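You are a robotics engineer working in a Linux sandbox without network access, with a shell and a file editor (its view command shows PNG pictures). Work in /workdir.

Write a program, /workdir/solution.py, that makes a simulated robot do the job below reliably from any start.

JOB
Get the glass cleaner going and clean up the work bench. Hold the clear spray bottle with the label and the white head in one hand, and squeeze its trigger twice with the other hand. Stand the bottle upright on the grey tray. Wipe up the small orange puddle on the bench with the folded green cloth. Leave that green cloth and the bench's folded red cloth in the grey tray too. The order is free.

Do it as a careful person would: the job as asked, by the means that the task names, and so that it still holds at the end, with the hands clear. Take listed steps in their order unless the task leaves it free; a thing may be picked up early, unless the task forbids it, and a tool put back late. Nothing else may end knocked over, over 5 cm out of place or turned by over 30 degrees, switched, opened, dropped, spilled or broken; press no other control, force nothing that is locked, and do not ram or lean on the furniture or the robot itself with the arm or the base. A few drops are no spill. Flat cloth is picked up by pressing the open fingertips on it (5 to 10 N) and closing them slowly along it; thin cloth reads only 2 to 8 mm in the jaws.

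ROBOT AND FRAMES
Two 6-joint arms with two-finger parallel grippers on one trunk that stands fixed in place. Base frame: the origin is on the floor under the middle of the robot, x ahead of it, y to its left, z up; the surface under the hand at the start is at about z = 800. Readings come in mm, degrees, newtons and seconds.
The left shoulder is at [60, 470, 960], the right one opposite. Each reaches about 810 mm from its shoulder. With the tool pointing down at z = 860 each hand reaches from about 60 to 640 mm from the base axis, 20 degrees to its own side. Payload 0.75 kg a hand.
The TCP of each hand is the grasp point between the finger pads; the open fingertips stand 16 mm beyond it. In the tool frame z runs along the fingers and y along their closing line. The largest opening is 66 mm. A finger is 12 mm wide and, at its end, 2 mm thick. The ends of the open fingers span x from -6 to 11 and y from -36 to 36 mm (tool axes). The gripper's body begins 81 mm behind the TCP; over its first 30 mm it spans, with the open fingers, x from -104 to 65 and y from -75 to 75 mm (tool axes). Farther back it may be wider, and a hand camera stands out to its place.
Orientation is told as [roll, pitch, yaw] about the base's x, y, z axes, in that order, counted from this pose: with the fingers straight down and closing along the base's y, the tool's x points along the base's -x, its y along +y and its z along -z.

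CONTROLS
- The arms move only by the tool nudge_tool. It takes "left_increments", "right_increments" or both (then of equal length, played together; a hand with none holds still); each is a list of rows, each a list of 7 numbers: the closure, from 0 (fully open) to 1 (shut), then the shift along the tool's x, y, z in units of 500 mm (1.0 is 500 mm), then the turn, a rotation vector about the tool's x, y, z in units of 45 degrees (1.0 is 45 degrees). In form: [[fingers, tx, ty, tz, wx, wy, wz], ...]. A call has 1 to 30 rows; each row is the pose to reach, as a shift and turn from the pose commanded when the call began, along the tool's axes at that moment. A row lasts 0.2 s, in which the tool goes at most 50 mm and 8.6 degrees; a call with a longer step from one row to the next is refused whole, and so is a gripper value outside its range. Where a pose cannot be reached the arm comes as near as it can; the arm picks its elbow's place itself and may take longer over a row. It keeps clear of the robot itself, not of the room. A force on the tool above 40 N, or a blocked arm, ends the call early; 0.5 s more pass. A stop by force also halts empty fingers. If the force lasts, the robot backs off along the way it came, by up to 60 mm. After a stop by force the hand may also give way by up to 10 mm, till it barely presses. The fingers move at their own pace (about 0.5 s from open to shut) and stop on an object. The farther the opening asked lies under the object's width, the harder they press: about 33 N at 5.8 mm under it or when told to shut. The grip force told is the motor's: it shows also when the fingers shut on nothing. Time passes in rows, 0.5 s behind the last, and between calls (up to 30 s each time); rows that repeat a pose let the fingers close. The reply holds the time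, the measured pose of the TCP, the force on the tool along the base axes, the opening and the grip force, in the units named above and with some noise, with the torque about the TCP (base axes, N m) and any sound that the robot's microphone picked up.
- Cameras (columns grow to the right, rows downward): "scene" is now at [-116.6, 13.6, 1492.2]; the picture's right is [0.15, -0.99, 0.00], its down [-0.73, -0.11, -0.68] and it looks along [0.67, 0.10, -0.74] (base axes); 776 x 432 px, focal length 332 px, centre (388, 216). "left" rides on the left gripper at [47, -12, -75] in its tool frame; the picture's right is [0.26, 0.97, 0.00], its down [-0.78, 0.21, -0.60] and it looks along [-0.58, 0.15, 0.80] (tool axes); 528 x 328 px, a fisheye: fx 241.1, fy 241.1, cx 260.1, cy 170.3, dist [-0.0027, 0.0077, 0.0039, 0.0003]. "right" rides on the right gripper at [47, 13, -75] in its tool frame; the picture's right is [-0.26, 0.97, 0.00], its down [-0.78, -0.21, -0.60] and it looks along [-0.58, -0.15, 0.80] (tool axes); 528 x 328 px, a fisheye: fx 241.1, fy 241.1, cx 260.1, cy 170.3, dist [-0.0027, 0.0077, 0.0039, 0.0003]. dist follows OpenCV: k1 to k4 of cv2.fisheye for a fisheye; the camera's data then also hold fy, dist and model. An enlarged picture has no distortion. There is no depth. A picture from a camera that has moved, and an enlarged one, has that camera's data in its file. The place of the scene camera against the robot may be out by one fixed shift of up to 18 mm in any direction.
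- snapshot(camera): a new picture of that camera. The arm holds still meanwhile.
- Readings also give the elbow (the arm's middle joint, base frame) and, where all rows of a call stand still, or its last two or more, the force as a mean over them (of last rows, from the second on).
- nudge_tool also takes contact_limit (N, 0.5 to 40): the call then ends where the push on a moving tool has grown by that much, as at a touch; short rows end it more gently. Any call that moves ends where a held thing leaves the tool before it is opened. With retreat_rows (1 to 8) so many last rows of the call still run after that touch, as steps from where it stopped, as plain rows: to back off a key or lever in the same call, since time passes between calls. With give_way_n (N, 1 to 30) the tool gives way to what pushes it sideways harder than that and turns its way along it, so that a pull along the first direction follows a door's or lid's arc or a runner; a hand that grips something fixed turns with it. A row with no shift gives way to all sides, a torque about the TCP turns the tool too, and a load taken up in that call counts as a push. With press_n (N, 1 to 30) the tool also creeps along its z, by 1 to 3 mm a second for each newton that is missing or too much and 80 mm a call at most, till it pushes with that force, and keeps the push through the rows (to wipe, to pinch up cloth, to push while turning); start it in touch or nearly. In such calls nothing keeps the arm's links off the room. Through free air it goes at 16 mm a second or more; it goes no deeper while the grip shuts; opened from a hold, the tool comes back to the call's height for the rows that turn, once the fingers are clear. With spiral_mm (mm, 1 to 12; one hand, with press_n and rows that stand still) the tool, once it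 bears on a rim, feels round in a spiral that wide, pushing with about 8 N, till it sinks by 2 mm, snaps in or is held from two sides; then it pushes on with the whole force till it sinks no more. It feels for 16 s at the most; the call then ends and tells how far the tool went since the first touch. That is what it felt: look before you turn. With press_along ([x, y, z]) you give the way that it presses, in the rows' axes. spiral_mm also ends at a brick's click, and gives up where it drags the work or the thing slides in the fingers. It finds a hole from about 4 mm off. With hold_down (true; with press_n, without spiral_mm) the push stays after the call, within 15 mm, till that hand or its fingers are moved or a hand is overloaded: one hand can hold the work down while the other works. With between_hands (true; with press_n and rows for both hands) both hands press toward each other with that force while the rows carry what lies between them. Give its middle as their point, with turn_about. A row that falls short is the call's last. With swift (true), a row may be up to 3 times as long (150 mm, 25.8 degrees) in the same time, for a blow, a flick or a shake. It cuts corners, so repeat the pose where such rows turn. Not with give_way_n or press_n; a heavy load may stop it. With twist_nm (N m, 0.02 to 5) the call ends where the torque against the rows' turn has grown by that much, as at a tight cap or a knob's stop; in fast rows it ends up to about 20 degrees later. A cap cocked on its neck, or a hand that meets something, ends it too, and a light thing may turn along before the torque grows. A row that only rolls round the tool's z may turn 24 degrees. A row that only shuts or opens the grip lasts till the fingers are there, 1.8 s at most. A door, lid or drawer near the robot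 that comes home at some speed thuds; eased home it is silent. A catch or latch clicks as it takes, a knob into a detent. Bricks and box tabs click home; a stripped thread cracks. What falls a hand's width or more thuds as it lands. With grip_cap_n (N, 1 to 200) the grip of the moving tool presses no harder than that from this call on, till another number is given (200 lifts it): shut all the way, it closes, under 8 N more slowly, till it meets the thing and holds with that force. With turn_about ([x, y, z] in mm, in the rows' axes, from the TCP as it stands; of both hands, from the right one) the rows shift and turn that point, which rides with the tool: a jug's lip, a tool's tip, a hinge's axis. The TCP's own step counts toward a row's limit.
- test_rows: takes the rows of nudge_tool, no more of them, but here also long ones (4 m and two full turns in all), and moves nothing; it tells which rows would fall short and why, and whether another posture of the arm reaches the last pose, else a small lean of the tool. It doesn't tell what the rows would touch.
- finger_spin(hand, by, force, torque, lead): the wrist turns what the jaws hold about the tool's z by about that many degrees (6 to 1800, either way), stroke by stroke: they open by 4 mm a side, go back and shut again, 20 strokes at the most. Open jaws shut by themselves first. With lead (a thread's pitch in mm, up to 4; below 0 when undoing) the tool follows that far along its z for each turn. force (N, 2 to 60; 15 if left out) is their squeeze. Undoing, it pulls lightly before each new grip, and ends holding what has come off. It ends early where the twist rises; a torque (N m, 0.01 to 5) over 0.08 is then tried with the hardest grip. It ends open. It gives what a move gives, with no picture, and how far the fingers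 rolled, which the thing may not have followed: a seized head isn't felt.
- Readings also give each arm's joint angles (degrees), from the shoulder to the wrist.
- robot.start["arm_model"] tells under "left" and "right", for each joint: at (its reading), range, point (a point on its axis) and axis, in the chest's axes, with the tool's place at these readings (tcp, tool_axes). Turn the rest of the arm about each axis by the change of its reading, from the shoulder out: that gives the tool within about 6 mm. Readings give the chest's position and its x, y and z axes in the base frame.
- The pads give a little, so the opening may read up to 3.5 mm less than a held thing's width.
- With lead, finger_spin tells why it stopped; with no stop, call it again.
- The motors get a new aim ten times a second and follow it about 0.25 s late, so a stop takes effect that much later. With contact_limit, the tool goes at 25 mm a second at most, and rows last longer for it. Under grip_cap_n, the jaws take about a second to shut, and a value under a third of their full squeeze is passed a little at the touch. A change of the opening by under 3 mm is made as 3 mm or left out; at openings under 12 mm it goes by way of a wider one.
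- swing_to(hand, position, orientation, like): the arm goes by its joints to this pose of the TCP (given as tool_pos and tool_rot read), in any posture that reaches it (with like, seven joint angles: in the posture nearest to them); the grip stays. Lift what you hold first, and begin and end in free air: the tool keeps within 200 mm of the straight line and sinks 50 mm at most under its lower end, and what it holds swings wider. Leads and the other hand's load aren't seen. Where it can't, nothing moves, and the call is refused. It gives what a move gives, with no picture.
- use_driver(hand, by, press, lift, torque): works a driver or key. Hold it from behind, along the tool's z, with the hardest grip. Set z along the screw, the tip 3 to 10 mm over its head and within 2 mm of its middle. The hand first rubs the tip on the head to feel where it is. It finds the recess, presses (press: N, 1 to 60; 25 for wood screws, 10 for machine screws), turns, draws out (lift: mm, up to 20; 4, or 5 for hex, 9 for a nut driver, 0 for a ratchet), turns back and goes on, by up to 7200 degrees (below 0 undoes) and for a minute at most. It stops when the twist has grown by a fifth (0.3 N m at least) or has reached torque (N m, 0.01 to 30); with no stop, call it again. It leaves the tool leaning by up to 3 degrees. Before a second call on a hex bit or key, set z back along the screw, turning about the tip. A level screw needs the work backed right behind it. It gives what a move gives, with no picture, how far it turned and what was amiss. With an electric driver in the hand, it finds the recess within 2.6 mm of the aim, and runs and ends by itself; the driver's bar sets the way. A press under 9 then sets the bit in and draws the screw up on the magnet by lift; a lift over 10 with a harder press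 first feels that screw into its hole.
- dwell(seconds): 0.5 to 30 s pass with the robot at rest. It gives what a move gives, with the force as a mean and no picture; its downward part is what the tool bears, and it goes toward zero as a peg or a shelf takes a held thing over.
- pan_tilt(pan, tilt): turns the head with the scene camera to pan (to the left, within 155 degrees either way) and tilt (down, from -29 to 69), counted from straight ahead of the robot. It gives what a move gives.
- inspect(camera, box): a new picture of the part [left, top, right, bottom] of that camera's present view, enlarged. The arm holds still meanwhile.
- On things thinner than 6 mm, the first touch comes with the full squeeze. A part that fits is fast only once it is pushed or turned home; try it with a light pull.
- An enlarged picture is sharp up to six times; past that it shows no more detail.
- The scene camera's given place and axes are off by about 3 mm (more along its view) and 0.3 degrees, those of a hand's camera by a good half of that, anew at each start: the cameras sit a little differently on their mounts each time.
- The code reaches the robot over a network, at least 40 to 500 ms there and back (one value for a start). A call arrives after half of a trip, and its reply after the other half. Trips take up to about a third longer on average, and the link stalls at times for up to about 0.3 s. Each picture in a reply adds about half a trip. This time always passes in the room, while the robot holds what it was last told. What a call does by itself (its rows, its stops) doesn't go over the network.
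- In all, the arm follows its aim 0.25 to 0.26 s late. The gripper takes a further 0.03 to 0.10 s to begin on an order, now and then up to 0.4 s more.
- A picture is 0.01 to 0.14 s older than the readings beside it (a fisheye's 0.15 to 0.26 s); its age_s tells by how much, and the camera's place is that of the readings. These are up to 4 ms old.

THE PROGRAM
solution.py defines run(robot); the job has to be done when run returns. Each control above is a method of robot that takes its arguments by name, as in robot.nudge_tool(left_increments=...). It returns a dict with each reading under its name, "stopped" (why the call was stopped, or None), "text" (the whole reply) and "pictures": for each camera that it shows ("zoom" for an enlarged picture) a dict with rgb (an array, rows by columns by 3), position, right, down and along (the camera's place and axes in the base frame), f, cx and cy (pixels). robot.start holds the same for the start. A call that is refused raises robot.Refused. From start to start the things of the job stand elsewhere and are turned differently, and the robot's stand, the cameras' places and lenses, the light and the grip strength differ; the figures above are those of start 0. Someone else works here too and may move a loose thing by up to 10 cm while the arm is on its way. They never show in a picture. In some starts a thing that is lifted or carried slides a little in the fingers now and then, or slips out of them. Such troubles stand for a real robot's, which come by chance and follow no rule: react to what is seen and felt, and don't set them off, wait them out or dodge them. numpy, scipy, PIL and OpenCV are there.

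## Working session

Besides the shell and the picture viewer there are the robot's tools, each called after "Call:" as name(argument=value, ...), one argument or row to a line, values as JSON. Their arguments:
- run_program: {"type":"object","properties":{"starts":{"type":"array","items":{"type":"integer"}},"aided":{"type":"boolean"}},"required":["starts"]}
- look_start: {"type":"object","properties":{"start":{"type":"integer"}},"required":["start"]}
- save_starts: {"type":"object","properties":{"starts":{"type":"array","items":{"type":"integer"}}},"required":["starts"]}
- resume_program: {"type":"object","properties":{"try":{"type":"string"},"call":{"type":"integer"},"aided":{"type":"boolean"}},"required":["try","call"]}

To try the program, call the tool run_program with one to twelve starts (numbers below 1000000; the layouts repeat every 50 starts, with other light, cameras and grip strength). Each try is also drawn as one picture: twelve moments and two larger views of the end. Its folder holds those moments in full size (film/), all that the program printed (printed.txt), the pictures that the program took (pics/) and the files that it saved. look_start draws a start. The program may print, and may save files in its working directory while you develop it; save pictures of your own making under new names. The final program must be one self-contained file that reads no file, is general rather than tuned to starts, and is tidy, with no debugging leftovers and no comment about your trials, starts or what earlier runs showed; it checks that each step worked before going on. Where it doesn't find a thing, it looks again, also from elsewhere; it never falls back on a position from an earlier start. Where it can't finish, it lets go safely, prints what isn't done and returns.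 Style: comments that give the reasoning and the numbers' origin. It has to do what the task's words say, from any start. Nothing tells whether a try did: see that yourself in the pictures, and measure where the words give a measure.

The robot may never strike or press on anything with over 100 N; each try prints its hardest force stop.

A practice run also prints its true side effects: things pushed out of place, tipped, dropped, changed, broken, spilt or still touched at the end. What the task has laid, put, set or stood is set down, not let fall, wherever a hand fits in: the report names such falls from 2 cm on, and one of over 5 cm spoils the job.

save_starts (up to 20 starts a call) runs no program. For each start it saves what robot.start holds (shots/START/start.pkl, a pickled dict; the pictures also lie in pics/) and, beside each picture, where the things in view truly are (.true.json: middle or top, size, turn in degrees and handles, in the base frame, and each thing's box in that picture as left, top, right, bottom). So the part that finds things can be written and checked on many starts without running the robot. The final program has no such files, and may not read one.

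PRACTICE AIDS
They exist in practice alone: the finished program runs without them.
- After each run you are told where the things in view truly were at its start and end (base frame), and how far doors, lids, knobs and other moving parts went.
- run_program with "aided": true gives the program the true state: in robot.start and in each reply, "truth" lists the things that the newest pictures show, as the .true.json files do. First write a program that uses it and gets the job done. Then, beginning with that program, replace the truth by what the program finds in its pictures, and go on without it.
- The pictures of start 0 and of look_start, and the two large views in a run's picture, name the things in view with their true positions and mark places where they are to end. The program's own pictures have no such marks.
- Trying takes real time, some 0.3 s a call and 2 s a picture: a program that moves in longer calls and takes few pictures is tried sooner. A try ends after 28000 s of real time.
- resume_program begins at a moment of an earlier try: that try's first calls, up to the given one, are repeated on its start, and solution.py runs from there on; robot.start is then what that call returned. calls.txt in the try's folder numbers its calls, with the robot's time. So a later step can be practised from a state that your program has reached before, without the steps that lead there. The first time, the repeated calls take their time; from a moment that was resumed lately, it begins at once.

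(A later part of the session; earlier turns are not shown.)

```bash
cd /workdir && ls src && wc -l src/* && cat build.sh && cat src/p0* src/p1* src/p2*
```

```text
p0_head.py
p1_geom.py
p2_motion.py
p3_camera.py
p4_bottle.py
p5_bench.py
p6_plan.py
p7_cloth.py
p8_hold.py
p9_job.py
   31 src/p0_head.py
  159 src/p1_geom.py
  261 src/p2_motion.py
   48 src/p3_camera.py
  229 src/p4_bottle.py
  232 src/p5_bench.py
  137 src/p6_plan.py
  170 src/p7_cloth.py
  232 src/p8_hold.py
  304 src/p9_job.py
 1803 total
#!/bin/sh
# ./build.sh            -> clean solution.py ; ./build.sh trace [extra.py] -> with logging
cd /workdir; cat src/p[0-9]*.py > dev/cur.py
if [ "$1" = trace ]; then cat dev/cur.py dev/harness.py dev/trace.py $2 > solution.py; else cp dev/cur.py solution.py; fi
python3 -c "import runpy;runpy.run_path('/workdir/solution.py')"; wc -l dev/cur.py
"""Prime the glass cleaner, wipe up the puddle and put bottle and cloths in the tray.

The scene camera surveys the bench, the first step that is not done yet is carried out, the
hands let go and park, and the bench is surveyed again. So each step is checked by sight, and
one that was disturbed is taken up anew from wherever the things then lie. The arms' readings
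are too far off to grasp by, so each hand closes in by its own camera.

Units are mm, degrees, newtons and seconds; places are in the base frame.
"""
import itertools
from collections import Counter
from contextlib import contextmanager, suppress
from dataclasses import dataclass, replace
from functools import partial

import cv2
import numpy as np
from scipy import ndimage
from scipy.spatial.transform import Rotation

BENCH = 800.0  # the given height of the work surface
SAFE_HEIGHT = BENCH + 275  # the bottle (205), the fingertips (16) and a swing's sinking (50)
CLOTH_CARRY = BENCH + 120  # fingertips' height: a cloth hangs 90 mm below them, the rim is 16
BOTTLE_CARRY = BENCH + 36  # its foot's height: over the rim, and no long fall if it slips
BETWEEN_ARMS = np.array([430.0, 0.0, BENCH])  # both hands reach here with ease
UP = np.array([0.0, 0.0, 1.0])


class Failed(Exception):
    """A step did not work."""


# ------------------------------------------------------------------ geometry

def turn(axes, degrees):
    return Rotation.from_euler(axes, degrees, degrees=True).as_matrix()


def turn_by(vector):
    return Rotation.from_rotvec(vector, degrees=True).as_matrix()


def turn_vector(matrix):
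    return Rotation.from_matrix(matrix).as_rotvec(degrees=True)


def wrap(degrees, period=360.0):
    return (degrees + period / 2) % period - period / 2


def bearing(vector):
    return float(np.degrees(np.arctan2(vector[1], vector[0])))


def heading(degrees):
    return np.array([np.cos(np.radians(degrees)), np.sin(np.radians(degrees)), 0.0])


def unit(vector):
    return vector / np.maximum(np.linalg.norm(vector, axis=-1, keepdims=True), 1e-9)


def at_height(point, z):
    return np.array([point[0], point[1], z], float)


def apart(a, b):
    """Distance of two places as seen from above."""
    return float(np.hypot(a[0] - b[0], a[1] - b[1]))


def rings(*levels):
    """Points of a round upright shape from (radius, z) pairs."""
    return np.array([r * heading(a) + z * UP for r, z in levels for a in range(0, 360, 15)])


def between(start, end, shift, angle=15.0):
    """Evenly spaced poses after start up to end, at most shift and angle apart."""
    way, spin = end[0] - start[0], turn_vector(start[1].T @ end[1])
    count = int(np.ceil(max(np.linalg.norm(way) / shift, np.linalg.norm(spin) / angle, 1)))
    return [(start[0] + way * k / count, start[1] @ turn_by(spin * k / count))
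            for k in range(1, count + 1)]


def through(start, waypoints, shift, angle=15.0):
    """Poses after start along straight lines through waypoints, at most shift and angle apart."""
    poses = [start]
    for waypoint in waypoints:
        poses += between(poses[-1], waypoint, shift, angle)
    return poses[1:]


TOOL_DOWN = np.diag([-1.0, 1.0, -1.0])


def pointing(azimuth, dip):
    """Tool axes for fingers that point toward azimuth, dip below level, and close level."""
    return turn("z", azimuth) @ turn("y", dip - 90) @ TOOL_DOWN


# Link lengths and joint ranges as robot.start["arm_model"] gives them. The upper arm is
# an L of 300 by 60 mm. Joints here: waist, shoulder, elbow, forearm, wrist, roll.
SHOULDERS = {"left": np.array([60.0, 470.0, 960.0]), "right": np.array([60.0, -470.0, 960.0])}
UPPER_ARM = np.array([60.0, 0.0, 300.0])
FOREARM, HAND = 300.0, 200.0
JOINT_LOW = np.array([-175.0, -104.0, 2.0, -175.0, -105.0, -175.0])
JOINT_HIGH = np.array([175.0, 70.0, 178.0, 175.0, 126.0, 175.0])


def arm_points(side, q):
    """Elbow, wrist, TCP and tool axes at the joint angles q."""
    elbow = SHOULDERS[side] + turn("ZY", q[:2]) @ UPPER_ARM
    forearm = turn("ZY", [q[0], q[1] + q[2] - 90])
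    wrist = elbow + FOREARM * forearm[:, 0]
    tool = forearm @ turn("XYX", q[3:]) @ turn("y", 90)
    return elbow, wrist, wrist + HAND * tool[:, 2], tool


def tool_pose(side, q):
    return arm_points(side, q)[2:]


def joint_angles(side, position, axes, bend):
    """Joint angles for a tool pose with the wrist bent down (bend 1) or up (-1), or None."""
    reach = position - HAND * axes[:, 2] - SHOULDERS[side]
    span, upper = np.linalg.norm(reach), np.linalg.norm(UPPER_ARM)
    if not 60 < span < upper + FOREARM - 0.5:
        return None

    def corner(near, far):
        return np.degrees(np.arccos((near**2 + span**2 - far**2) / (2 * near * span)))

    rise = np.degrees(np.arcsin(reach[2] / span))
    shoulder = bearing(UPPER_ARM[::2]) - rise - corner(upper, FOREARM)
    slope = corner(FOREARM, upper) - rise
    hand = turn("ZY", [bearing(reach), slope]).T @ axes
    wrist = bend * np.degrees(np.arccos(np.clip(hand[0, 2], -1, 1)))
    twist = bearing([-bend * hand[2, 2], bend * hand[1, 2]])
    rest = turn("XY", [twist, wrist]).T @ hand
    return np.array([bearing(reach), shoulder, 90 + slope - shoulder,
                     twist, wrist, bearing(rest[1:, 1])])


def reaches(side, position, axes, bend):
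    """Whether the pose is within the arm's range, with room left for corrections."""
    q = joint_angles(side, position, axes, bend)
    # The arm is straight at an elbow angle of 11; 34 leaves 12 mm of stretch.
    return q is not None and q[2] > 34 and bool(np.all((q > JOINT_LOW + 2) & (q < JOINT_HIGH - 2)))


def way_up(side, q):
    """Joint angles from q on, turning only the shoulder, until the hand is above everything."""
    way = [q]
    while tool_pose(side, way[-1])[0][2] < SAFE_HEIGHT and way[-1][1] > JOINT_LOW[1] + 8:
        way.append(way[-1] - [0, 3, 0, 0, 0, 0])
    return way


# The open gripper as balls (x, y, z, radius) in the tool frame, after its given outline.
HAND_BALLS = np.array(
    [(0, s * y, z, r) for s in (-1, 1) for y, z, r in ((35, 8, 8), (44, -28, 16), (52, -62, 24))]
    + [(0, y, -93, 30) for y in (-54, -27, 0, 27, 54)]                  # the fingers' rail
    + [(47, 0, -78, 24), (-45, 0, -105, 28), (-80, 0, -106, 33)]        # camera and bracket
    + [(0, 0, z, 35) for z in (-135, -170, -200)], float)               # wrist motors

# A finger's corners in the tool frame, y counted outward from its pad.
FINGER = np.array([(x, y, z)
                   for xs, ys, z in (((-4, 8), (0, 4), 16), ((-14, 14), (5, 26), -22),
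                                     ((-20, 27), (8, 55), -50), ((-20, 20), (12, 55), -75))
                   for x in xs for y in ys], float)


def arm_balls(side, position, axes):
    """The gripper and the arm at a tool pose, as balls (x, y, z, radius) in the base frame."""
    balls = np.c_[position + HAND_BALLS[:, :3] @ axes.T, HAND_BALLS[:, 3]]
    q = joint_angles(side, position, axes, 1)
    if q is None:
        return balls
    elbow, wrist = arm_points(side, q)[:2]
    links = np.r_[np.linspace(wrist, elbow, 8), np.linspace(elbow, SHOULDERS[side], 8)]
    return np.r_[balls, np.c_[links, np.repeat([38.0, 58.0], 8)]]


def gap(balls, others):
    """The least distance between two sets of balls."""
    if not len(balls) or not len(others):
        return np.inf
    centres = np.linalg.norm(balls[:, None, :3] - others[None, :, :3], axis=2)
    return float((centres - balls[:, None, 3] - others[None, :, 3]).min())


# -------------------------------------------------------------------- motion

ROW_TIME, ROW_SHIFT, ROW_TURN, MAX_ROWS = 0.2, 48.0, 8.2, 30  # just within nudge_tool's limits
OPEN, SHUT = 0.0, 1.0
ONE_LAYER = 1.5  # fingers that are shut farther than this hold not even thin cloth


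class Arm:
    """One arm, moved along straight lines with its joints' friction taken into account.

    A joint rests behind its command by an angle that depends on the way it last turned. At
    the shoulder, which bears the arm, this grows with the reach, to 30 mm at the tool. The
    rows lead each joint by that angle, and every free move refines the estimate.
    """

    def __init__(self, rig, side):
        self.rig, self.side = rig, side
        self.grip = OPEN if self.width > 60 else SHUT
        # Command minus reading after a joint has turned down (row 0) or up (row 1) its
        # scale, as measured on the free arm. The shoulder's is per metre out to the wrist.
        self.leads = np.array([[-0.15, -5.5, -0.75, -0.1, -0.2, -0.35],
                               [0.15, -0.5, 0.0, 0.3, 0.05, 0.35]])
        self.command = self.pose
        self.command_known = False
        self.resting = False  # whether the hand has borne down since its last free move

    @property
    def position(self):
        return np.array(self.rig.readings[self.side + "_tool_pos"], float)

    @property
    def axes(self):
        return turn("xyz", self.rig.readings[self.side + "_tool_rot"]) @ TOOL_DOWN

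    @property
    def pose(self):
        return self.position, self.axes

    @property
    def width(self):
        return self.rig.readings[self.side + "_width"]

    @property
    def bend(self):
        return 1 if self.rig.readings[self.side + "_joint angles"][5] >= 0 else -1

    def _joints(self, position, axes, near=None):
        """Joint angles in the present posture, or in the one nearest to the angles near."""
        options = [joint_angles(self.side, position, axes, b) for b in (self.bend, -self.bend)]
        if near is None or options[0] is None:
            return options[0]
        return min((near + wrap(q - near) for q in options), key=lambda q: np.abs(q - near).sum())

    def _lead_scale(self, q):
        wrist = arm_points(self.side, q)[1]
        return np.array([1, apart(wrist, SHOULDERS[self.side]) / 1000, 1, 1, 1, 1])

    def _lead(self, poses):
        """The commands that take the tool through poses, and the way each joint last turns."""
        q = self._joints(*self.pose)
        told = self._joints(*self.command, near=q)
        lead = np.zeros(6) if q is None or told is None else told - q
        mark, ways, commands = q, np.zeros(6), []
        for position, axes in poses:
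            angles = self._joints(position, axes, near=q)
            if angles is None or mark is None:
                commands.append((position, axes))
                continue
            q = angles
            turning = np.abs(q - mark) > 0.12  # about 1 mm at the tool
            ways = np.where(turning, np.sign(q - mark), ways)
            mark = np.where(turning, q, mark)
            usual = np.where(ways > 0, self.leads[1], self.leads[0]) * self._lead_scale(q)
            # Not all at once, so that a small correction rather falls short than overshoots.
            lead = np.where(ways != 0, lead + 0.8 * (usual - lead), lead)
            commands.append(tool_pose(self.side, q + lead))
        return commands, ways

    def _learn(self, ways, before):
        """After a free move: refine the leads, or find the command again if it was lost."""
        q = self._joints(*self.pose, near=before)
        told = self._joints(*self.command, near=q)
        if before is None or q is None or told is None:
            return
        scale, rows = self._lead_scale(q), (ways > 0).astype(int)
        usual = self.leads[rows, range(6)]
        moved = (q - before) * ways > 0.6
        if not self.command_known:
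            self.command = tool_pose(self.side, np.where(ways != 0, q + usual * scale, told))
            self.command_known = bool(moved[1])
        elif moved[1]:
            # Only the shoulder's lead differs enough between arms and loads to matter.
            seen = np.clip((told - q)[1] / scale[1], -8.0, 1.5)
            self.leads[rows[1], 1] += 0.6 * (seen - usual[1])

    def _play(self, commands, grip=None, **options):
        """Send commanded poses as rows; the grip changes evenly over them."""
        poses = through(self.command, commands, ROW_SHIFT, ROW_TURN)
        grips = np.linspace(self.grip, self.grip if grip is None else grip, len(poses) + 1)[1:]
        for first in range(0, len(poses), MAX_ROWS):
            origin, axes = self.command
            part = list(zip(grips, poses))[first:first + MAX_ROWS]
            rows = [np.r_[g, axes.T @ (p - origin) / 500, turn_vector(axes.T @ a) / 45].tolist()
                    for g, (p, a) in part]
            reply = self.rig.call("nudge_tool", **{self.side + "_increments": rows}, **options)
            self.grip, self.command = part[-1]
            stopped = reply["stopped"] or next((k for k in reply if "out of reach" in k), None)
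            if stopped:
                self.command, self.command_known = self.pose, False
                raise Failed(stopped)

    def follow(self, waypoints, speed=200.0, grip=None):
        """Go through (position, axes) waypoints."""
        poses = through(self.pose, waypoints, speed * ROW_TIME, min(7.0, speed / 16))
        before, self.resting = self._joints(*self.pose), False
        commands, ways = self._lead(poses)
        # The repeated row lets the arm settle: a hand camera's picture is 0.26 s old.
        self._play(commands + commands[-1:], grip)
        self._learn(ways, before)

    def move(self, position, axes=None, speed=200.0, within=np.inf, grip=None):
        """Go straight to a pose, and correct up to twice until the tool is within so many mm."""
        axes = self.axes if axes is None else axes
        for tries_left in (2, 1, 0):
            try:
                self.follow([(position, axes)], speed, grip)
                if np.linalg.norm(self.position - position) <= within:
                    break
            except Failed:
                # In a nearly straight arm the joints' friction alone can read as 40 N.
                if not tries_left or self.rig.readings[self.side + "_joint angles"][3] > 50:
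                    raise
                speed /= 3

    def _swing(self, start, end, splits=2):
        """Go from joint angles to joint angles, which may change the way the wrist is bent."""
        position, axes = tool_pose(self.side, end)
        # The robot counts a fixed third joint, and the left arm's rolls the other way round.
        mirror = 1 if self.side == "right" else -1
        like = np.insert(end * [mirror, 1, 1, mirror, 1, mirror], 2, 0.0)
        angles = Rotation.from_matrix(axes @ TOOL_DOWN).as_euler("xyz", degrees=True)
        try:
            reply = self.rig.call("swing_to", hand=self.side, position=position.tolist(),
                                  orientation=angles.tolist(), like=like.tolist())
        except Failed:
            if not splits:
                raise
            # A swing that strays too far from the straight line is refused; halves stray less.
            self._swing(start, (start + end) / 2, splits - 1)
            self._swing((start + end) / 2, end, splits - 1)
            return
        self.command_known = not reply["stopped"]
        self.command = (position, axes) if self.command_known else self.pose
        if reply["stopped"]:
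            raise Failed(reply["stopped"])

    def travel(self, position, axes, bend):
        """Go to a pose like a crane: up above everything, across, and down."""
        start, end = self._joints(*self.pose), joint_angles(self.side, position, axes, bend)
        if start is None:  # a stretched arm has to bend before it can be raised
            self.move(self.position + 30 * unit(SHOULDERS[self.side] - self.position) + 10 * UP)
            start = self._joints(*self.pose)
        if start is None or end is None:
            raise Failed(f"the {self.side} arm cannot get to {np.round(position)}")
        up, down = way_up(self.side, start), way_up(self.side, end)[::-1]
        if len(up) > 1:
            self.follow([tool_pose(self.side, q) for q in up[1:]])
        self._swing(up[-1], down[0])
        self.follow([tool_pose(self.side, q) for q in down])

    def park(self):
        """Out of the scene camera's view of the bench, and out of the other arm's way."""
        place = at_height(SHOULDERS[self.side] * [4, 1.08, 1], SAFE_HEIGHT + 5)
        if np.linalg.norm(self.position - place) > 30:
            self.travel(place, TOOL_DOWN, 1)

    def set_grip(self, grip, rows=1):
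        self._play([self.command] * rows, grip)

    def press(self, force, places=(), rows=1, speed=150.0, grip=None):
        """Bear down with force, for so many rows and then while sliding through places."""
        origin, axes = self.command
        level = [(at_height(place, origin[2]), axes) for place in places]
        poses = [self.command] * rows + through(self.command, level, speed * ROW_TIME)
        self._play(poses, grip, press_n=force, press_along=(-axes.T @ UP).tolist())
        # The command has crept down by an untold amount; the arm gives about 1 mm to a newton.
        self.command = (at_height(poses[-1][0], self.position[2] - force), axes)
        self.command_known = False

    def touch_down(self, force):
        """Sink until the tool, or what it holds, rests on something with that force."""
        for call in range(20):  # some 7 mm each: enough from any carrying height
            height = self.position[2]
            self.press(force, rows=5)
            # The first call may be used up by the joints' friction alone.
            self.resting = call > 0 and height - self.position[2] < 2.5
            if self.resting:
                return
        raise Failed(f"the {self.side} hand met nothing below it")

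    def withdraw(self):
        """Set down what is held, let go slowly, back out until clear of a bottle, and park."""
        if self.grip != OPEN:
            if self.width > ONE_LAYER and not self.resting:
                self.move(self.position - 3 * UP, speed=5)  # takes up the shoulder's friction
                self.touch_down(4)
            self.set_grip(OPEN, rows=4)
        back = self.position - 90 * self.axes[:, 2]
        if self.position[2] < SAFE_HEIGHT - 30 and reaches(self.side, back, self.axes, self.bend):
            self.move(back, speed=80)
        self.park()

    def look(self):
        """This hand's picture, with its own fingers blacked out."""
        camera = self.rig.picture(self.side)
        for side in (-1, 1):
            finger = (FINGER + [0, self.width / 2, 0]) * [1, side, 1]
            camera.black_out(self.position + finger @ self.axes.T)
        return camera


class Rig:
    """The robot with its latest readings."""

    def __init__(self, robot):
        self.robot = robot
        self.readings = dict(robot.start)
        self.sounds = []
        self.overview = None
        self.arms = [Arm(self, side) for side in SHOULDERS]

    def call(self, control, **arguments):
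        try:
            reply = getattr(self.robot, control)(**arguments)
        except self.robot.Refused as refusal:
            raise Failed(f"{control} was refused: {refusal}") from None
        self.readings.update(reply)
        if reply.get("heard"):
            self.sounds.append(reply["heard"])
        return reply

    def arms_by_distance(self, place):
        return sorted(self.arms, key=lambda arm: apart(place, SHOULDERS[arm.side]))

    def picture(self, camera):
        return Camera(self.call("snapshot", camera=camera)["pictures"][camera])

    def face(self, pan, tilt):
        self.call("pan_tilt", pan=pan, tilt=tilt)
        self.overview = self.picture("scene")

    def close_up(self, middle, radius, height=0.0):
        """An enlarged scene picture of an upright cylinder that stands on middle."""
        pixels = self.overview.project(middle + rings((radius, 0), (radius, height)))
        size = np.array(self.overview.rgb.shape[1::-1])
        low = np.clip(pixels.min(0), 0, size - 20)
        high = np.clip(pixels.max(0), low + 20, size)
        box = [int(v) for v in (*low, *high)]
        return Camera(self.call("inspect", camera="scene", box=box)["pictures"]["zoom"])
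```

```bash
cd /workdir && cat src/p3* src/p4* src/p5*
```

```text
# ------------------------------------------------------------------- cameras

class Camera:
    """A picture with the geometry of the camera that took it."""

    def __init__(self, data):
        self.rgb = np.array(data["rgb"], np.uint8, order="C")
        self.position = np.array(data["position"], float)
        self.axes = np.array([data["right"], data["down"], data["along"]], float).T
        self.focal = float(data["f"])
        self.centre = np.array([data["cx"], data["cy"]], float)
        self.fisheye = data.get("dist") if data.get("model") == "fisheye" else None

    def project(self, points):
        local = (points - self.position) @ self.axes
        if self.fisheye is None:
            return self.centre + self.focal * local[..., :2] / np.maximum(local[..., 2:], 1.0)
        angle = np.arctan2(np.linalg.norm(local[..., :2], axis=-1), local[..., 2])
        radius = angle * np.polyval([*self.fisheye[::-1], 1.0], angle**2)
        return self.centre + self.focal * radius[..., None] * unit(local[..., :2])

    def colours(self, points):
        """The picture's colour at a grid of points; black outside the picture."""
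        return cv2.remap(self.rgb, self.project(points).astype(np.float32), None, cv2.INTER_LINEAR)

    def black_out(self, points):
        """Hide all within the hull of points; black counts as not seen."""
        hull = cv2.convexHull(np.round(self.project(points)).astype(np.int32))
        cv2.fillConvexPoly(self.rgb, hull, (0, 0, 0))

    def black_out_balls(self, balls):
        depths = (balls[:, :3] - self.position) @ self.axes[:, 2]
        for pixel, radius in zip(self.project(balls[:, :3]), self.focal * balls[:, 3] / depths):
            if 0 < radius < 2 * self.focal:
                cv2.circle(self.rgb, tuple(map(int, pixel)), int(radius), (0, 0, 0), -1)

    def facing(self, point, scale, size):
        """The picture redrawn upright and undistorted about point, scale pixels to the mm there."""
        along = unit(point - self.position)
        right = unit(np.cross(along, UP))
        down = np.cross(along, right)
        x, y = np.meshgrid(*(np.arange(n) - n // 2 for n in size))
        grid = point + (x[..., None] * right + y[..., None] * down) / scale
        return Camera({"rgb": self.colours(grid), "position": self.position, "right": right,
                       "down": down, "along": along, "cx": size[0] // 2, "cy": size[1] // 2,
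                       "f": scale * np.linalg.norm(point - self.position)})


# --------------------------------------------------------- finding the bottle
#
# The bottle is clear and its head nearly the bench's colour, so it is found by its outline.
# Its frame: origin in the middle of the foot, x toward the nozzle, z up. The sizes below are
# measured from enlarged side views.

BOTTLE_RADIUS, BOTTLE_HEIGHT = 23.6, 205.0
COLLAR = 159.0 * UP
WAIST = 68.0 * UP  # the middle of the label, about where the weight is
SURE = 0.5  # the true bottle shows 0.6 to 0.8 of its outline, chance matches 0.4 at most


def slab(half_width, *corners):
    """Points of a flat part from its (x, z) corners; its edges are rounded by about 2 mm."""
    outer = np.array(corners, float)
    inner = outer - 1.8 * unit(outer - outer.mean(0))
    return np.array([(x, side * y, z) for side in (-1, 1)
                     for y, shape in ((half_width - 1.8, outer), (half_width, inner))
                     for x, z in shape])


WHITE_PARTS = [
    rings((14.1, 151.5), (14.1, 167)),                                            # collar
    rings((8.2, 167), (8.2, 186)),                                                # stem
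    slab(8.7, (-26, 188), (-24, 183), (-20, 180), (-4, 180.5), (6, 187.5),        # head, rear
         (6, 205), (-10, 205), (-15, 203.3), (-19.5, 199.5)),
    slab(8.7, (-4, 187), (24, 190), (26.3, 193), (26.3, 203), (24, 205), (-4, 205)),  # front
    rings((6.4, 25), (6.0, 37.8))[:, ::-1] + 197.2 * UP,                          # nozzle
    slab(5.0, (17, 190), (25, 190), (26, 176), (19, 173)),                        # trigger, root
    slab(5.0, (24, 179), (35.8, 158), (34.5, 155.5), (31.5, 156), (19, 173)),     # and blade
]
GLASS_PARTS = [rings((21, 0), (BOTTLE_RADIUS, 4), (BOTTLE_RADIUS, 122), (20.5, 132), (11.2, 149))]
# The label goes round the back of the bottle; its upper and lower edges.
LABEL_EDGES = [np.array([BOTTLE_RADIUS * heading(a) + z * UP for a in range(105, 256, 15)])
               for z in (52.5, 85.5)]


@dataclass
class Bottle:
    foot: np.ndarray
    axes: np.ndarray
    match: float = 0.0  # the share of its outline that the picture showed
    glass_only: bool = False  # whether head and label are left out of its outline

    @classmethod
    def standing(cls, foot, nozzle):
        return cls(np.array(foot, float), turn("z", nozzle))

    def point(self, local):
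        return self.foot + np.asarray(local, float) @ self.axes.T

    def moved(self, shift=0.0, spin=(0.0, 0.0, 0.0)):
        """The bottle turned about its collar by a rotation vector, and shifted."""
        axes = turn_by(spin) @ self.axes
        return replace(self, foot=self.point(COLLAR) + shift - axes @ COLLAR, axes=axes)

    @property
    def nozzle(self):
        return bearing(self.axes[:, 0])

    @property
    def tilt(self):
        return float(np.degrees(np.arccos(np.clip(self.axes[2, 2], -1, 1))))

    def balls(self):
        body = [(*self.point((0, 0, z)), 25) for z in range(20, 150, 20)]
        return np.array(body + [(*self.point((6, 0, z)), 33) for z in (165, 185)])


def edge_samples(camera, starts, ends, step):
    """Points along edges, step pixels apart, with the edges' normals in the picture."""
    way = camera.project(ends) - camera.project(starts)
    length = np.linalg.norm(way, axis=1)
    total = np.cumsum(length)
    run = np.arange(step / 2, total[-1], step)
    edge = np.searchsorted(total, run)
    share = 1 - (total[edge] - run) / length[edge]
    points = starts[edge] + share[:, None] * (ends - starts)[edge]
    return points, unit(way[edge, ::-1] * [1, -1])


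def outline(camera, bottle, step):
    """The bottle's outline as points in its own frame, their normals and which are white."""
    white_parts, label_edges = ([], []) if bottle.glass_only else (WHITE_PARTS, LABEL_EDGES)
    hulls = []
    for part in white_parts + GLASS_PARTS:
        points = bottle.point(part)
        order = cv2.convexHull(camera.project(points).astype(np.float32), returnPoints=False)
        hulls.append(points[order[:, 0]])
    corners = [camera.project(hull) for hull in hulls]
    sides = [unit((np.roll(c, -1, 0) - c)[:, ::-1] * [1, -1]) for c in corners]
    found = []
    for index, hull in enumerate(hulls):
        # The white parts show best and tell the turn, so they are sampled more densely.
        white = index < len(white_parts)
        points, normals = edge_samples(camera, hull, np.roll(hull, -1, 0),
                                       step if white else 2 * step)
        pixels, free = camera.project(points), np.ones(len(points), bool)
        for other in range(len(white_parts) if white else len(hulls)):
            if other != index:
                beyond = pixels @ sides[other].T - (corners[other] * sides[other]).sum(1)
                free &= beyond.max(1) > -0.1
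        found.append((points[free], normals[free], np.full(free.sum(), white)))
    for edge in map(bottle.point, label_edges):
        points, normals = edge_samples(camera, edge[:-1], edge[1:], 2 * step)
        outward = ((points - bottle.foot) @ bottle.axes)[:, :2] @ bottle.axes[:, :2].T
        free = (unit(outward) * unit(camera.position - points)).sum(1) > 0.2
        found.append((points[free], normals[free], np.zeros(free.sum(), bool)))
    points, normals, white = (np.concatenate(column) for column in zip(*found))
    return (points - bottle.foot) @ bottle.axes, normals, white


class Edges:
    """The edges of an upright view, for matching outlines to it."""

    def __init__(self, view):
        self.view = view
        # In the logarithm an edge is as strong in shadow as in full light.
        light = np.log(cv2.cvtColor(view.rgb, cv2.COLOR_RGB2GRAY).astype(np.float32) + 20)
        light = cv2.GaussianBlur(light, (0, 0), 0.9)
        self.seen = cv2.erode(view.rgb.any(2).astype(np.uint8), np.ones((9, 9), np.uint8))
        self.raw = np.float32(np.dstack(np.gradient(light)[::-1]) * self.seen[..., None])
        # Beyond 2 % a pixel, twice the bench's grain, all edges count nearly the same.
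        self.slope = np.float32(self.raw / np.sqrt((self.raw**2).sum(2, keepdims=True) + 0.02**2))
        self.field = cv2.GaussianBlur(self._doubled(self.slope), (0, 0), 1.0)

    @staticmethod
    def _doubled(vectors):
        """Directions at twice their angle, so that dark-to-light equals light-to-dark."""
        x, y = vectors[..., 0], vectors[..., 1]
        return np.stack([x * x - y * y, 2 * x * y], -1).astype(np.float32)

    def slide(self, bottle, reach):
        """The bottle shifted across the view, by up to reach mm, to where it matches best."""
        view = self.view
        local, normals, _ = outline(view, bottle, 2.0)
        mm = (bottle.point(COLLAR) - view.position) @ view.axes[:, 2] / view.focal
        margin = int(reach / mm)
        pixels = np.round(view.project(bottle.point(local))).astype(int)
        low, size = pixels.min(0), np.ptp(pixels, axis=0) + 1
        template = np.zeros((size[1], size[0], 2), np.float32)
        template[tuple((pixels - low).T[::-1])] = self._doubled(normals)
        crop = np.float32([[1, 0, margin - low[0]], [0, 1, margin - low[1]]])
        window = cv2.warpAffine(self.field, crop, tuple(map(int, size + 2 * margin)))
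        _, best, _, at = cv2.minMaxLoc(cv2.matchTemplate(window, template, cv2.TM_CCORR))
        found = bottle.moved(view.axes[:, :2] @ (np.array(at) - margin) * mm)
        found.match = best / len(local)
        return found

    @staticmethod
    def _across(field, pixels, normals, offsets):
        """The field's values at offsets to either side of each point of an outline."""
        places = pixels[:, None] + normals[:, None] * offsets[:, None]
        return cv2.remap(field, places.astype(np.float32), None, cv2.INTER_LINEAR)

    def fit(self, bottle, spread):
        """Pull the outline onto the nearest edges. spread: how far each of the three shifts
        and three turns is expected to change; it settles what the view leaves open."""
        view, change = self.view, np.zeros(6)
        for reach in (7, 6, 5, 4, 3, 3, 2.5, 2.5):
            now = bottle.moved(change[:3], change[3:])
            local, normals, _ = outline(view, now, 3.0)
            pixels = view.project(now.point(local))
            offsets = np.arange(-reach, reach + 0.1, 0.25)
            slope = self._across(self.raw, pixels, normals, offsets)
            along = np.abs((slope * normals[:, None]).sum(2))
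            strength = along * (along / (np.linalg.norm(slope, axis=2) + 1e-6))**4
            best = (np.sqrt(strength) * np.exp(-0.5 * (offsets / reach)**2)).argmax(1)
            miss, strength = offsets[best], strength[np.arange(len(best)), best]
            nudged = [bottle.moved(c[:3], c[3:]) for c in change + 0.1 * np.eye(6)]
            effect = np.array([((view.project(n.point(local)) - pixels) * normals).sum(1) / 0.1
                               for n in nudged]).T
            step, prior = np.zeros(6), 4 / np.square(spread)
            for _ in range(4):
                # Faint edges count less, and so do those that disagree with the others.
                stray = (miss - effect @ step) / (reach / 3)
                weight = strength / (strength + 0.015) / (1 + stray**2)
                step = np.linalg.solve(effect.T * weight @ effect + np.diag(prior),
                                       effect.T * weight @ miss - prior * change)
            change += step
        found = bottle.moved(change[:3], change[3:])
        local, normals, white = outline(view, found, 3.0)
        pixels, offsets = view.project(found.point(local)), np.array([-1.0, 0.0, 1.0])
        slope = self._across(self.slope, pixels, normals, offsets)
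        agreement = (self._doubled(slope) * self._doubled(normals)[:, None]).sum(2).max(1)
        weights = np.where(white, 1.0, 0.5)
        in_view = weights @ self._across(self.seen, pixels, normals, offsets).min(1)
        found.match = float(weights @ agreement / max(in_view, 0.5 * weights.sum()))
        return found


def match_bottle(camera, guesses, reach, spread, settle=lambda bottle: bottle, keep=4, also=()):
    """The pose that fits the picture best, within reach mm of a guess or right at one of also."""
    middle = np.mean([guess.point((0, 0, 120)) for guess in guesses], axis=0)
    size = np.array([280, 300]) + 2 * int(reach)
    coarse = Edges(camera.facing(middle, 1.0, size))
    rough = sorted((coarse.slide(guess, reach) for guess in guesses), key=lambda b: -b.match)
    fine = Edges(camera.facing(middle, 2.0, 2 * size))
    return max((fine.fit(settle(bottle), spread) for bottle in (*rough[:keep], *also)),
               key=lambda b: b.match)


def bottle_from_hand(camera, guess, rough=False):
    """The bottle as a hand's camera places it, so with the same error as that hand's readings.

    A rough guess may be off by the errors of two arms together. The bottle looks different
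    that far from the guess, so a second search starts from what the first one found.
    """
    wide = [(range(-36, 37, 12), range(-15, 16, 3), 100), (range(-24, 25, 8), range(-9, 10, 3), 25)]
    for depths, leans, reach in wide if rough else [((-8, 0, 8), (-3, 0, 3), 20)]:
        sight = unit(guess.point(COLLAR) - camera.position)
        guesses = [guess.moved(depth * sight, lean * sight) for depth in depths for lean in leans]
        # Close up the head is out of view and the search may stray, so the guess competes too.
        guess = match_bottle(camera, guesses, reach, (10, 10, 10, 4, 4, 8), also=[guess])
    return guess


def bottle_from_afar(camera, guesses, reach, known=UP, lean=1.5, keep=4):
    """The bottle in a scene picture. That hardly tells its distance, so its place along the
    direction known is taken from the guesses. lean: by how much it may lean sideways."""
    def settle(bottle):
        sight = bottle.point(COLLAR) - camera.position
        drift = bottle.point(WAIST) - guesses[0].point(WAIST)
        return bottle.moved(-sight * (drift @ known) / (sight @ known))

    spread = np.r_[10.1 - 10 * np.abs(known), lean, 1.5, 15]
    return match_bottle(camera, guesses, reach, spread, settle, keep)


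# ------------------------------------------------------ the bench from above

# A map of all the bench that the hands can reach, x down its rows and y along its columns.
# The mirror and the shelf, which show other red and green cloths, lie outside it.
CELL = 2.0
GRID = np.stack(np.meshgrid(np.arange(130, 790, CELL), np.arange(-620, 620, CELL), [0.0],
                            indexing="ij"), -1)[:, :, 0]
NO_CELLS = np.zeros(GRID.shape[:2], bool)
CLOTH_LEVEL = BENCH + 9  # half a folded cloth's thickness
TRAY_RIM, TRAY_FLOOR = BENCH + 16, BENCH + 4
TRAY_HALF, TRAY_CORNER = np.array([127.5, 102.5]), 26.0
GLARE = 245  # a camera cuts off at 255, so from about here on a colour may truly be far brighter


def on_map(layer, points, outside=0.0):
    """A map layer's values at points."""
    cells = (np.asarray(points, float)[..., :2] - GRID[0, 0, :2]) / CELL
    values = ndimage.map_coordinates(layer, cells.reshape(-1, 2).T, order=0, cval=outside)
    return values.reshape(cells.shape[:-1])


def distance_to(mask):
    """Each cell's distance from the mask, in mm."""
    return ndimage.distance_transform_edt(~mask) * CELL if mask.any() else np.full(mask.shape, 1e3)


def largest_patch(mask, least_area):
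    labels, count = ndimage.label(ndimage.binary_opening(mask))
    sizes = np.bincount(labels.ravel())[1:] * CELL**2
    return labels == 1 + sizes.argmax() if count and sizes.max() >= least_area else None


def edge_balls(mask, z=CLOTH_LEVEL):
    """A mask's outline as a string of balls."""
    lines = cv2.findContours(mask.astype(np.uint8), cv2.RETR_LIST, cv2.CHAIN_APPROX_NONE)[0]
    return np.array([(*GRID[row, column, :2], z, 4.0)
                     for line in lines for column, row in line[::5, 0]]).reshape(-1, 4)


def is_cloth(rgb, colour):
    """Both cloths are so saturated that no colour cast, nor the olive pad, comes near. Where
    glare cuts its red off, the red one need only be redder than the bench in warm light."""
    r, g, b = np.moveaxis(rgb.astype(np.float32), -1, 0)
    if colour == "green":
        return (g > 1.5 * r + 4) & (g > 1.35 * b + 4)
    return r > np.where(r > GLARE, 1.15, 1.9) * np.maximum(g, b) + 6


@dataclass
class Patch:
    """A flat thing on the map."""
    mask: np.ndarray

    @property
    def points(self):
        return GRID[self.mask]

    @property
    def middle(self):
        return self.points.mean(0)

    @property
    def long_side(self):
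        """The azimuth of the longer side of the rectangle round it."""
        _, size, angle = cv2.minAreaRect(self.points[:, :2].astype(np.float32))
        return angle if size[0] > size[1] else angle + 90


@dataclass
class Tray:
    middle: np.ndarray
    azimuth: float

    def inset(self, points):
        """How far inside the tray's outer edge points lie; negative outside it."""
        local = np.abs((points - self.middle) @ turn("z", self.azimuth))[..., :2]
        over = local - TRAY_HALF + TRAY_CORNER
        beyond = np.linalg.norm(np.maximum(over, 0), axis=-1) + np.minimum(over.max(-1), 0)
        return TRAY_CORNER - beyond

    def corners(self):
        """Places in the corners that leave the bottle 12 mm to the floor's edge."""
        signs = np.array(list(itertools.product((-1, 1), (-1, 1))))
        return self.middle + (signs * (TRAY_HALF - 48)) @ turn("z", self.azimuth)[:, :2].T


class BenchView:
    """What a scene picture shows on the bench."""

    def __init__(self, camera):
        self.camera = camera
        level = cv2.GaussianBlur(camera.colours(GRID + BENCH * UP).astype(np.float32), (0, 0), 1)
        # The bare bench fills most of the view; colours are taken relative to it.
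        light = level.sum(2)
        self.bench_colour = np.median(level[light >= np.median(light[light > 0])], axis=0)
        self.tone = (level + 1) / self.bench_colour
        self.grey = self.tone.max(2) < 1.3 * self.tone.min(2)
        self.glare = level[..., 0] > GLARE
        # The tone of the lit bench. The tray's is 0.4, but up to 0.75 of a bench cut off to white.
        self.lit = 0.85 if self.bench_colour.min() > GLARE else 0.7

    def cloth(self, colour, z=CLOTH_LEVEL):
        """All pieces of the cloth: the bottle or the other cloth may cut it in two."""
        mask = is_cloth(self.camera.colours(GRID + z * UP), colour)
        mask = ndimage.binary_opening(mask, iterations=2)
        whole = largest_patch(ndimage.binary_dilation(mask, iterations=15), 1)
        return Patch(mask & whole) if whole is not None and (mask & whole).sum() > 100 else None

    def shows_through(self, mask):
        """Whether the bright bench shows where something should be lying on it."""
        bright = self.grey & (self.tone.mean(2) > self.lit + 0.05) & (distance_to(~mask) > 8)
        return bright.sum() * CELL**2 > 400

    def has_moved(self, cloth, colour):
        now = self.cloth(colour)
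        beside = 0 if now is None else np.sum(now.mask & (distance_to(cloth.mask) > 8)) * CELL**2
        return beside > 400 or self.shows_through(cloth.mask)

    def orange(self, redness=1.17):
        """Orange cells. The puddle's red is 1.3 times its green, its green 1.5 times its blue.

        In glare it looks yellow; so does the edge of a shadow, but only up to 1.2 times.
        """
        r, g, b = np.moveaxis(self.tone, -1, 0)
        cloth = self.cloth("red", BENCH)
        near_red = distance_to((r > 1.9 * g) | (cloth is not None and cloth.mask)) <= 6
        tinted = (r > redness * g) & (g > redness * b) | self.glare & (g > 1.25 * b)
        return tinted & (g > 0.2) & ~near_red & self.top()

    def puddle(self, was=None):
        """The puddle, or what is left of it where it was: a red cloth's hem can look orange too."""
        mask = largest_patch(self.orange() & (was is None or distance_to(was.mask) < 40), 150)
        return None if mask is None else Patch(mask)

    def top(self):
        """The bench's top, with what lies on it."""
        bright = largest_patch(self.grey & (self.tone.mean(2) > self.lit), 1)
        hull = cv2.convexHull(cv2.findNonZero(bright.astype(np.uint8)))
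        return cv2.fillConvexPoly(np.zeros(bright.shape, np.uint8), hull, 1) > 0

    def bare(self):
        """Where the top is bare. An arm's shadow leaves it 0.4 of its light."""
        return self.top() & ~ndimage.binary_opening(~self.grey | (self.tone.mean(2) < 0.3),
                                                    iterations=2)

    def tray(self, top, was=None):
        """The tray, as the outline of its size along which the picture darkens inward.

        Only edges on the bench's top count, since the dark front below it is much like the tray.
        Where it was a moment ago narrows the search, so that a part of it is enough.
        """
        rgb = self.camera.colours(GRID + TRAY_RIM * UP)
        light = np.log(cv2.GaussianBlur(rgb.mean(2), (0, 0), 1.2) + 10)
        slope = np.dstack(np.gradient(light))
        slope /= np.sqrt((slope**2).sum(2, keepdims=True) + 0.1**2)
        hidden = is_cloth(rgb, "green") | is_cloth(rgb, "red") | ~rgb.any(2) | ~top
        slope[ndimage.binary_dilation(hidden, iterations=3)] = 0
        bright = (rgb / self.bench_colour).min(2) > self.lit
        half = int(170 / CELL)
        layers = np.pad(np.dstack([slope, -1.0 * bright]), ((half, half), (half, half), (0, 0)))
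        square = GRID[:2 * half + 1, :2 * half + 1]
        favour = 0.0
        if was is not None:
            # It is moved by 100 mm at most. Behind an arm, a wrong place can match up to 0.1
            # better than the right one by chance, so the old place gets that much of a lead.
            away = np.linalg.norm(GRID - was.middle, axis=2)
            favour = np.select([away < 8, away < 125], [0.1, 0.0], -1.0)

        def matched(azimuth):
            inset = Tray(square[half, half], azimuth).inset(square)
            edge = np.dstack(np.gradient(-np.clip(inset, -CELL, CELL)))
            floor = inset > 6
            template = np.dstack([edge / np.linalg.norm(edge, axis=2).sum(), floor / floor.sum()])
            scores = cv2.matchTemplate(np.float32(layers), np.float32(template), cv2.TM_CCORR)
            _, best, _, (column, row) = cv2.minMaxLoc(scores + favour)
            return best, azimuth, row, column

        azimuths = range(0, 180, 4) if was is None else range(was.azimuth - 36, was.azimuth + 37, 4)
        rough = max(map(matched, azimuths))[1]
        score, azimuth, row, column = max(map(matched, range(rough - 2, rough + 3)))
        return Tray(GRID[row, column], azimuth) if score > (0.35 if was is None else 0.15) else None

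    def white_spots(self, z, count=15):
        """Places on level z where something of the head's size is paler than its surroundings."""
        pale = np.log(self.camera.colours(GRID + z * UP).min(2).astype(np.float32) + 10)
        pale = cv2.GaussianBlur(pale, (0, 0), 3 / CELL)
        shape = cv2.getStructuringElement(cv2.MORPH_ELLIPSE, (int(70 / CELL),) * 2)
        # Dark things count as bench, else the gaps between them would stand out.
        ground = np.log(0.7 * self.bench_colour.min() + 10)
        lift = cv2.morphologyEx(np.maximum(pale, ground), cv2.MORPH_TOPHAT, shape)
        lift = cv2.GaussianBlur(lift, (0, 0), 6 / CELL)
        peaks = (lift == ndimage.maximum_filter(lift, int(70 / CELL))) & (lift > 0.03)
        return (GRID[peaks] + z * UP)[np.argsort(-lift[peaks])[:count]]

    def standing_bottle(self):
        """The likeliest upright bottle, to be confirmed in a close-up, or None."""
        found = [bottle_from_afar(self.camera, [Bottle.standing(at_height(spot, BENCH), nozzle)
                                                for nozzle in range(0, 360, 15)], 30, keep=2)
                 for spot in self.white_spots(BENCH + 197)]
        return max(found, key=lambda bottle: bottle.match, default=None)

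    def glass_bodies(self):
        """Places where something like the bottle's body stands, the likeliest first."""
        every = int(70 / CELL)  # so that the searches, 45 mm to each side, overlap
        guesses = [Bottle(at_height(cell, BENCH), np.eye(3), glass_only=True)
                   for cell in GRID[::every, ::every][self.top()[::every, ::every]]]
        places = []
        for body in sorted((bottle_from_afar(self.camera, [guess], 45) for guess in guesses),
                           key=lambda body: -body.match):
            if all(apart(body.foot, place) > 2 * BOTTLE_RADIUS for place in places):
                places.append(body.foot)
        return places


def cloth_offset(camera, cloth, colour):
    """How far from its place on the map a hand's camera sees the cloth.

    The fingers hide part of it, so the visible cloth and bench are matched to its whole shape.
    """
    rgb = camera.colours(GRID + CLOTH_LEVEL * UP)
    near = np.linalg.norm(GRID - at_height(camera.position, 0), axis=2) < 220
    seen = is_cloth(rgb, colour) & near
    bench = (rgb.min(2) > 0.5 * np.percentile(camera.rgb.min(2), 95)) & near & ~seen
    evidence = seen.astype(np.float32) - bench
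    reach = int(130 / CELL)
    scores = cv2.matchTemplate(np.pad(evidence, reach), cloth.mask.astype(np.float32), cv2.TM_CCORR)
    if scores.max() < 0.25 * cloth.mask.sum():
        raise Failed(f"the hand does not see the {colour} cloth")
    # The middle of the best matches, as an error in height makes the shape too large or small.
    return np.r_[(np.argwhere(scores > 0.97 * scores.max()).mean(0) - reach) * CELL, 0.0]
```

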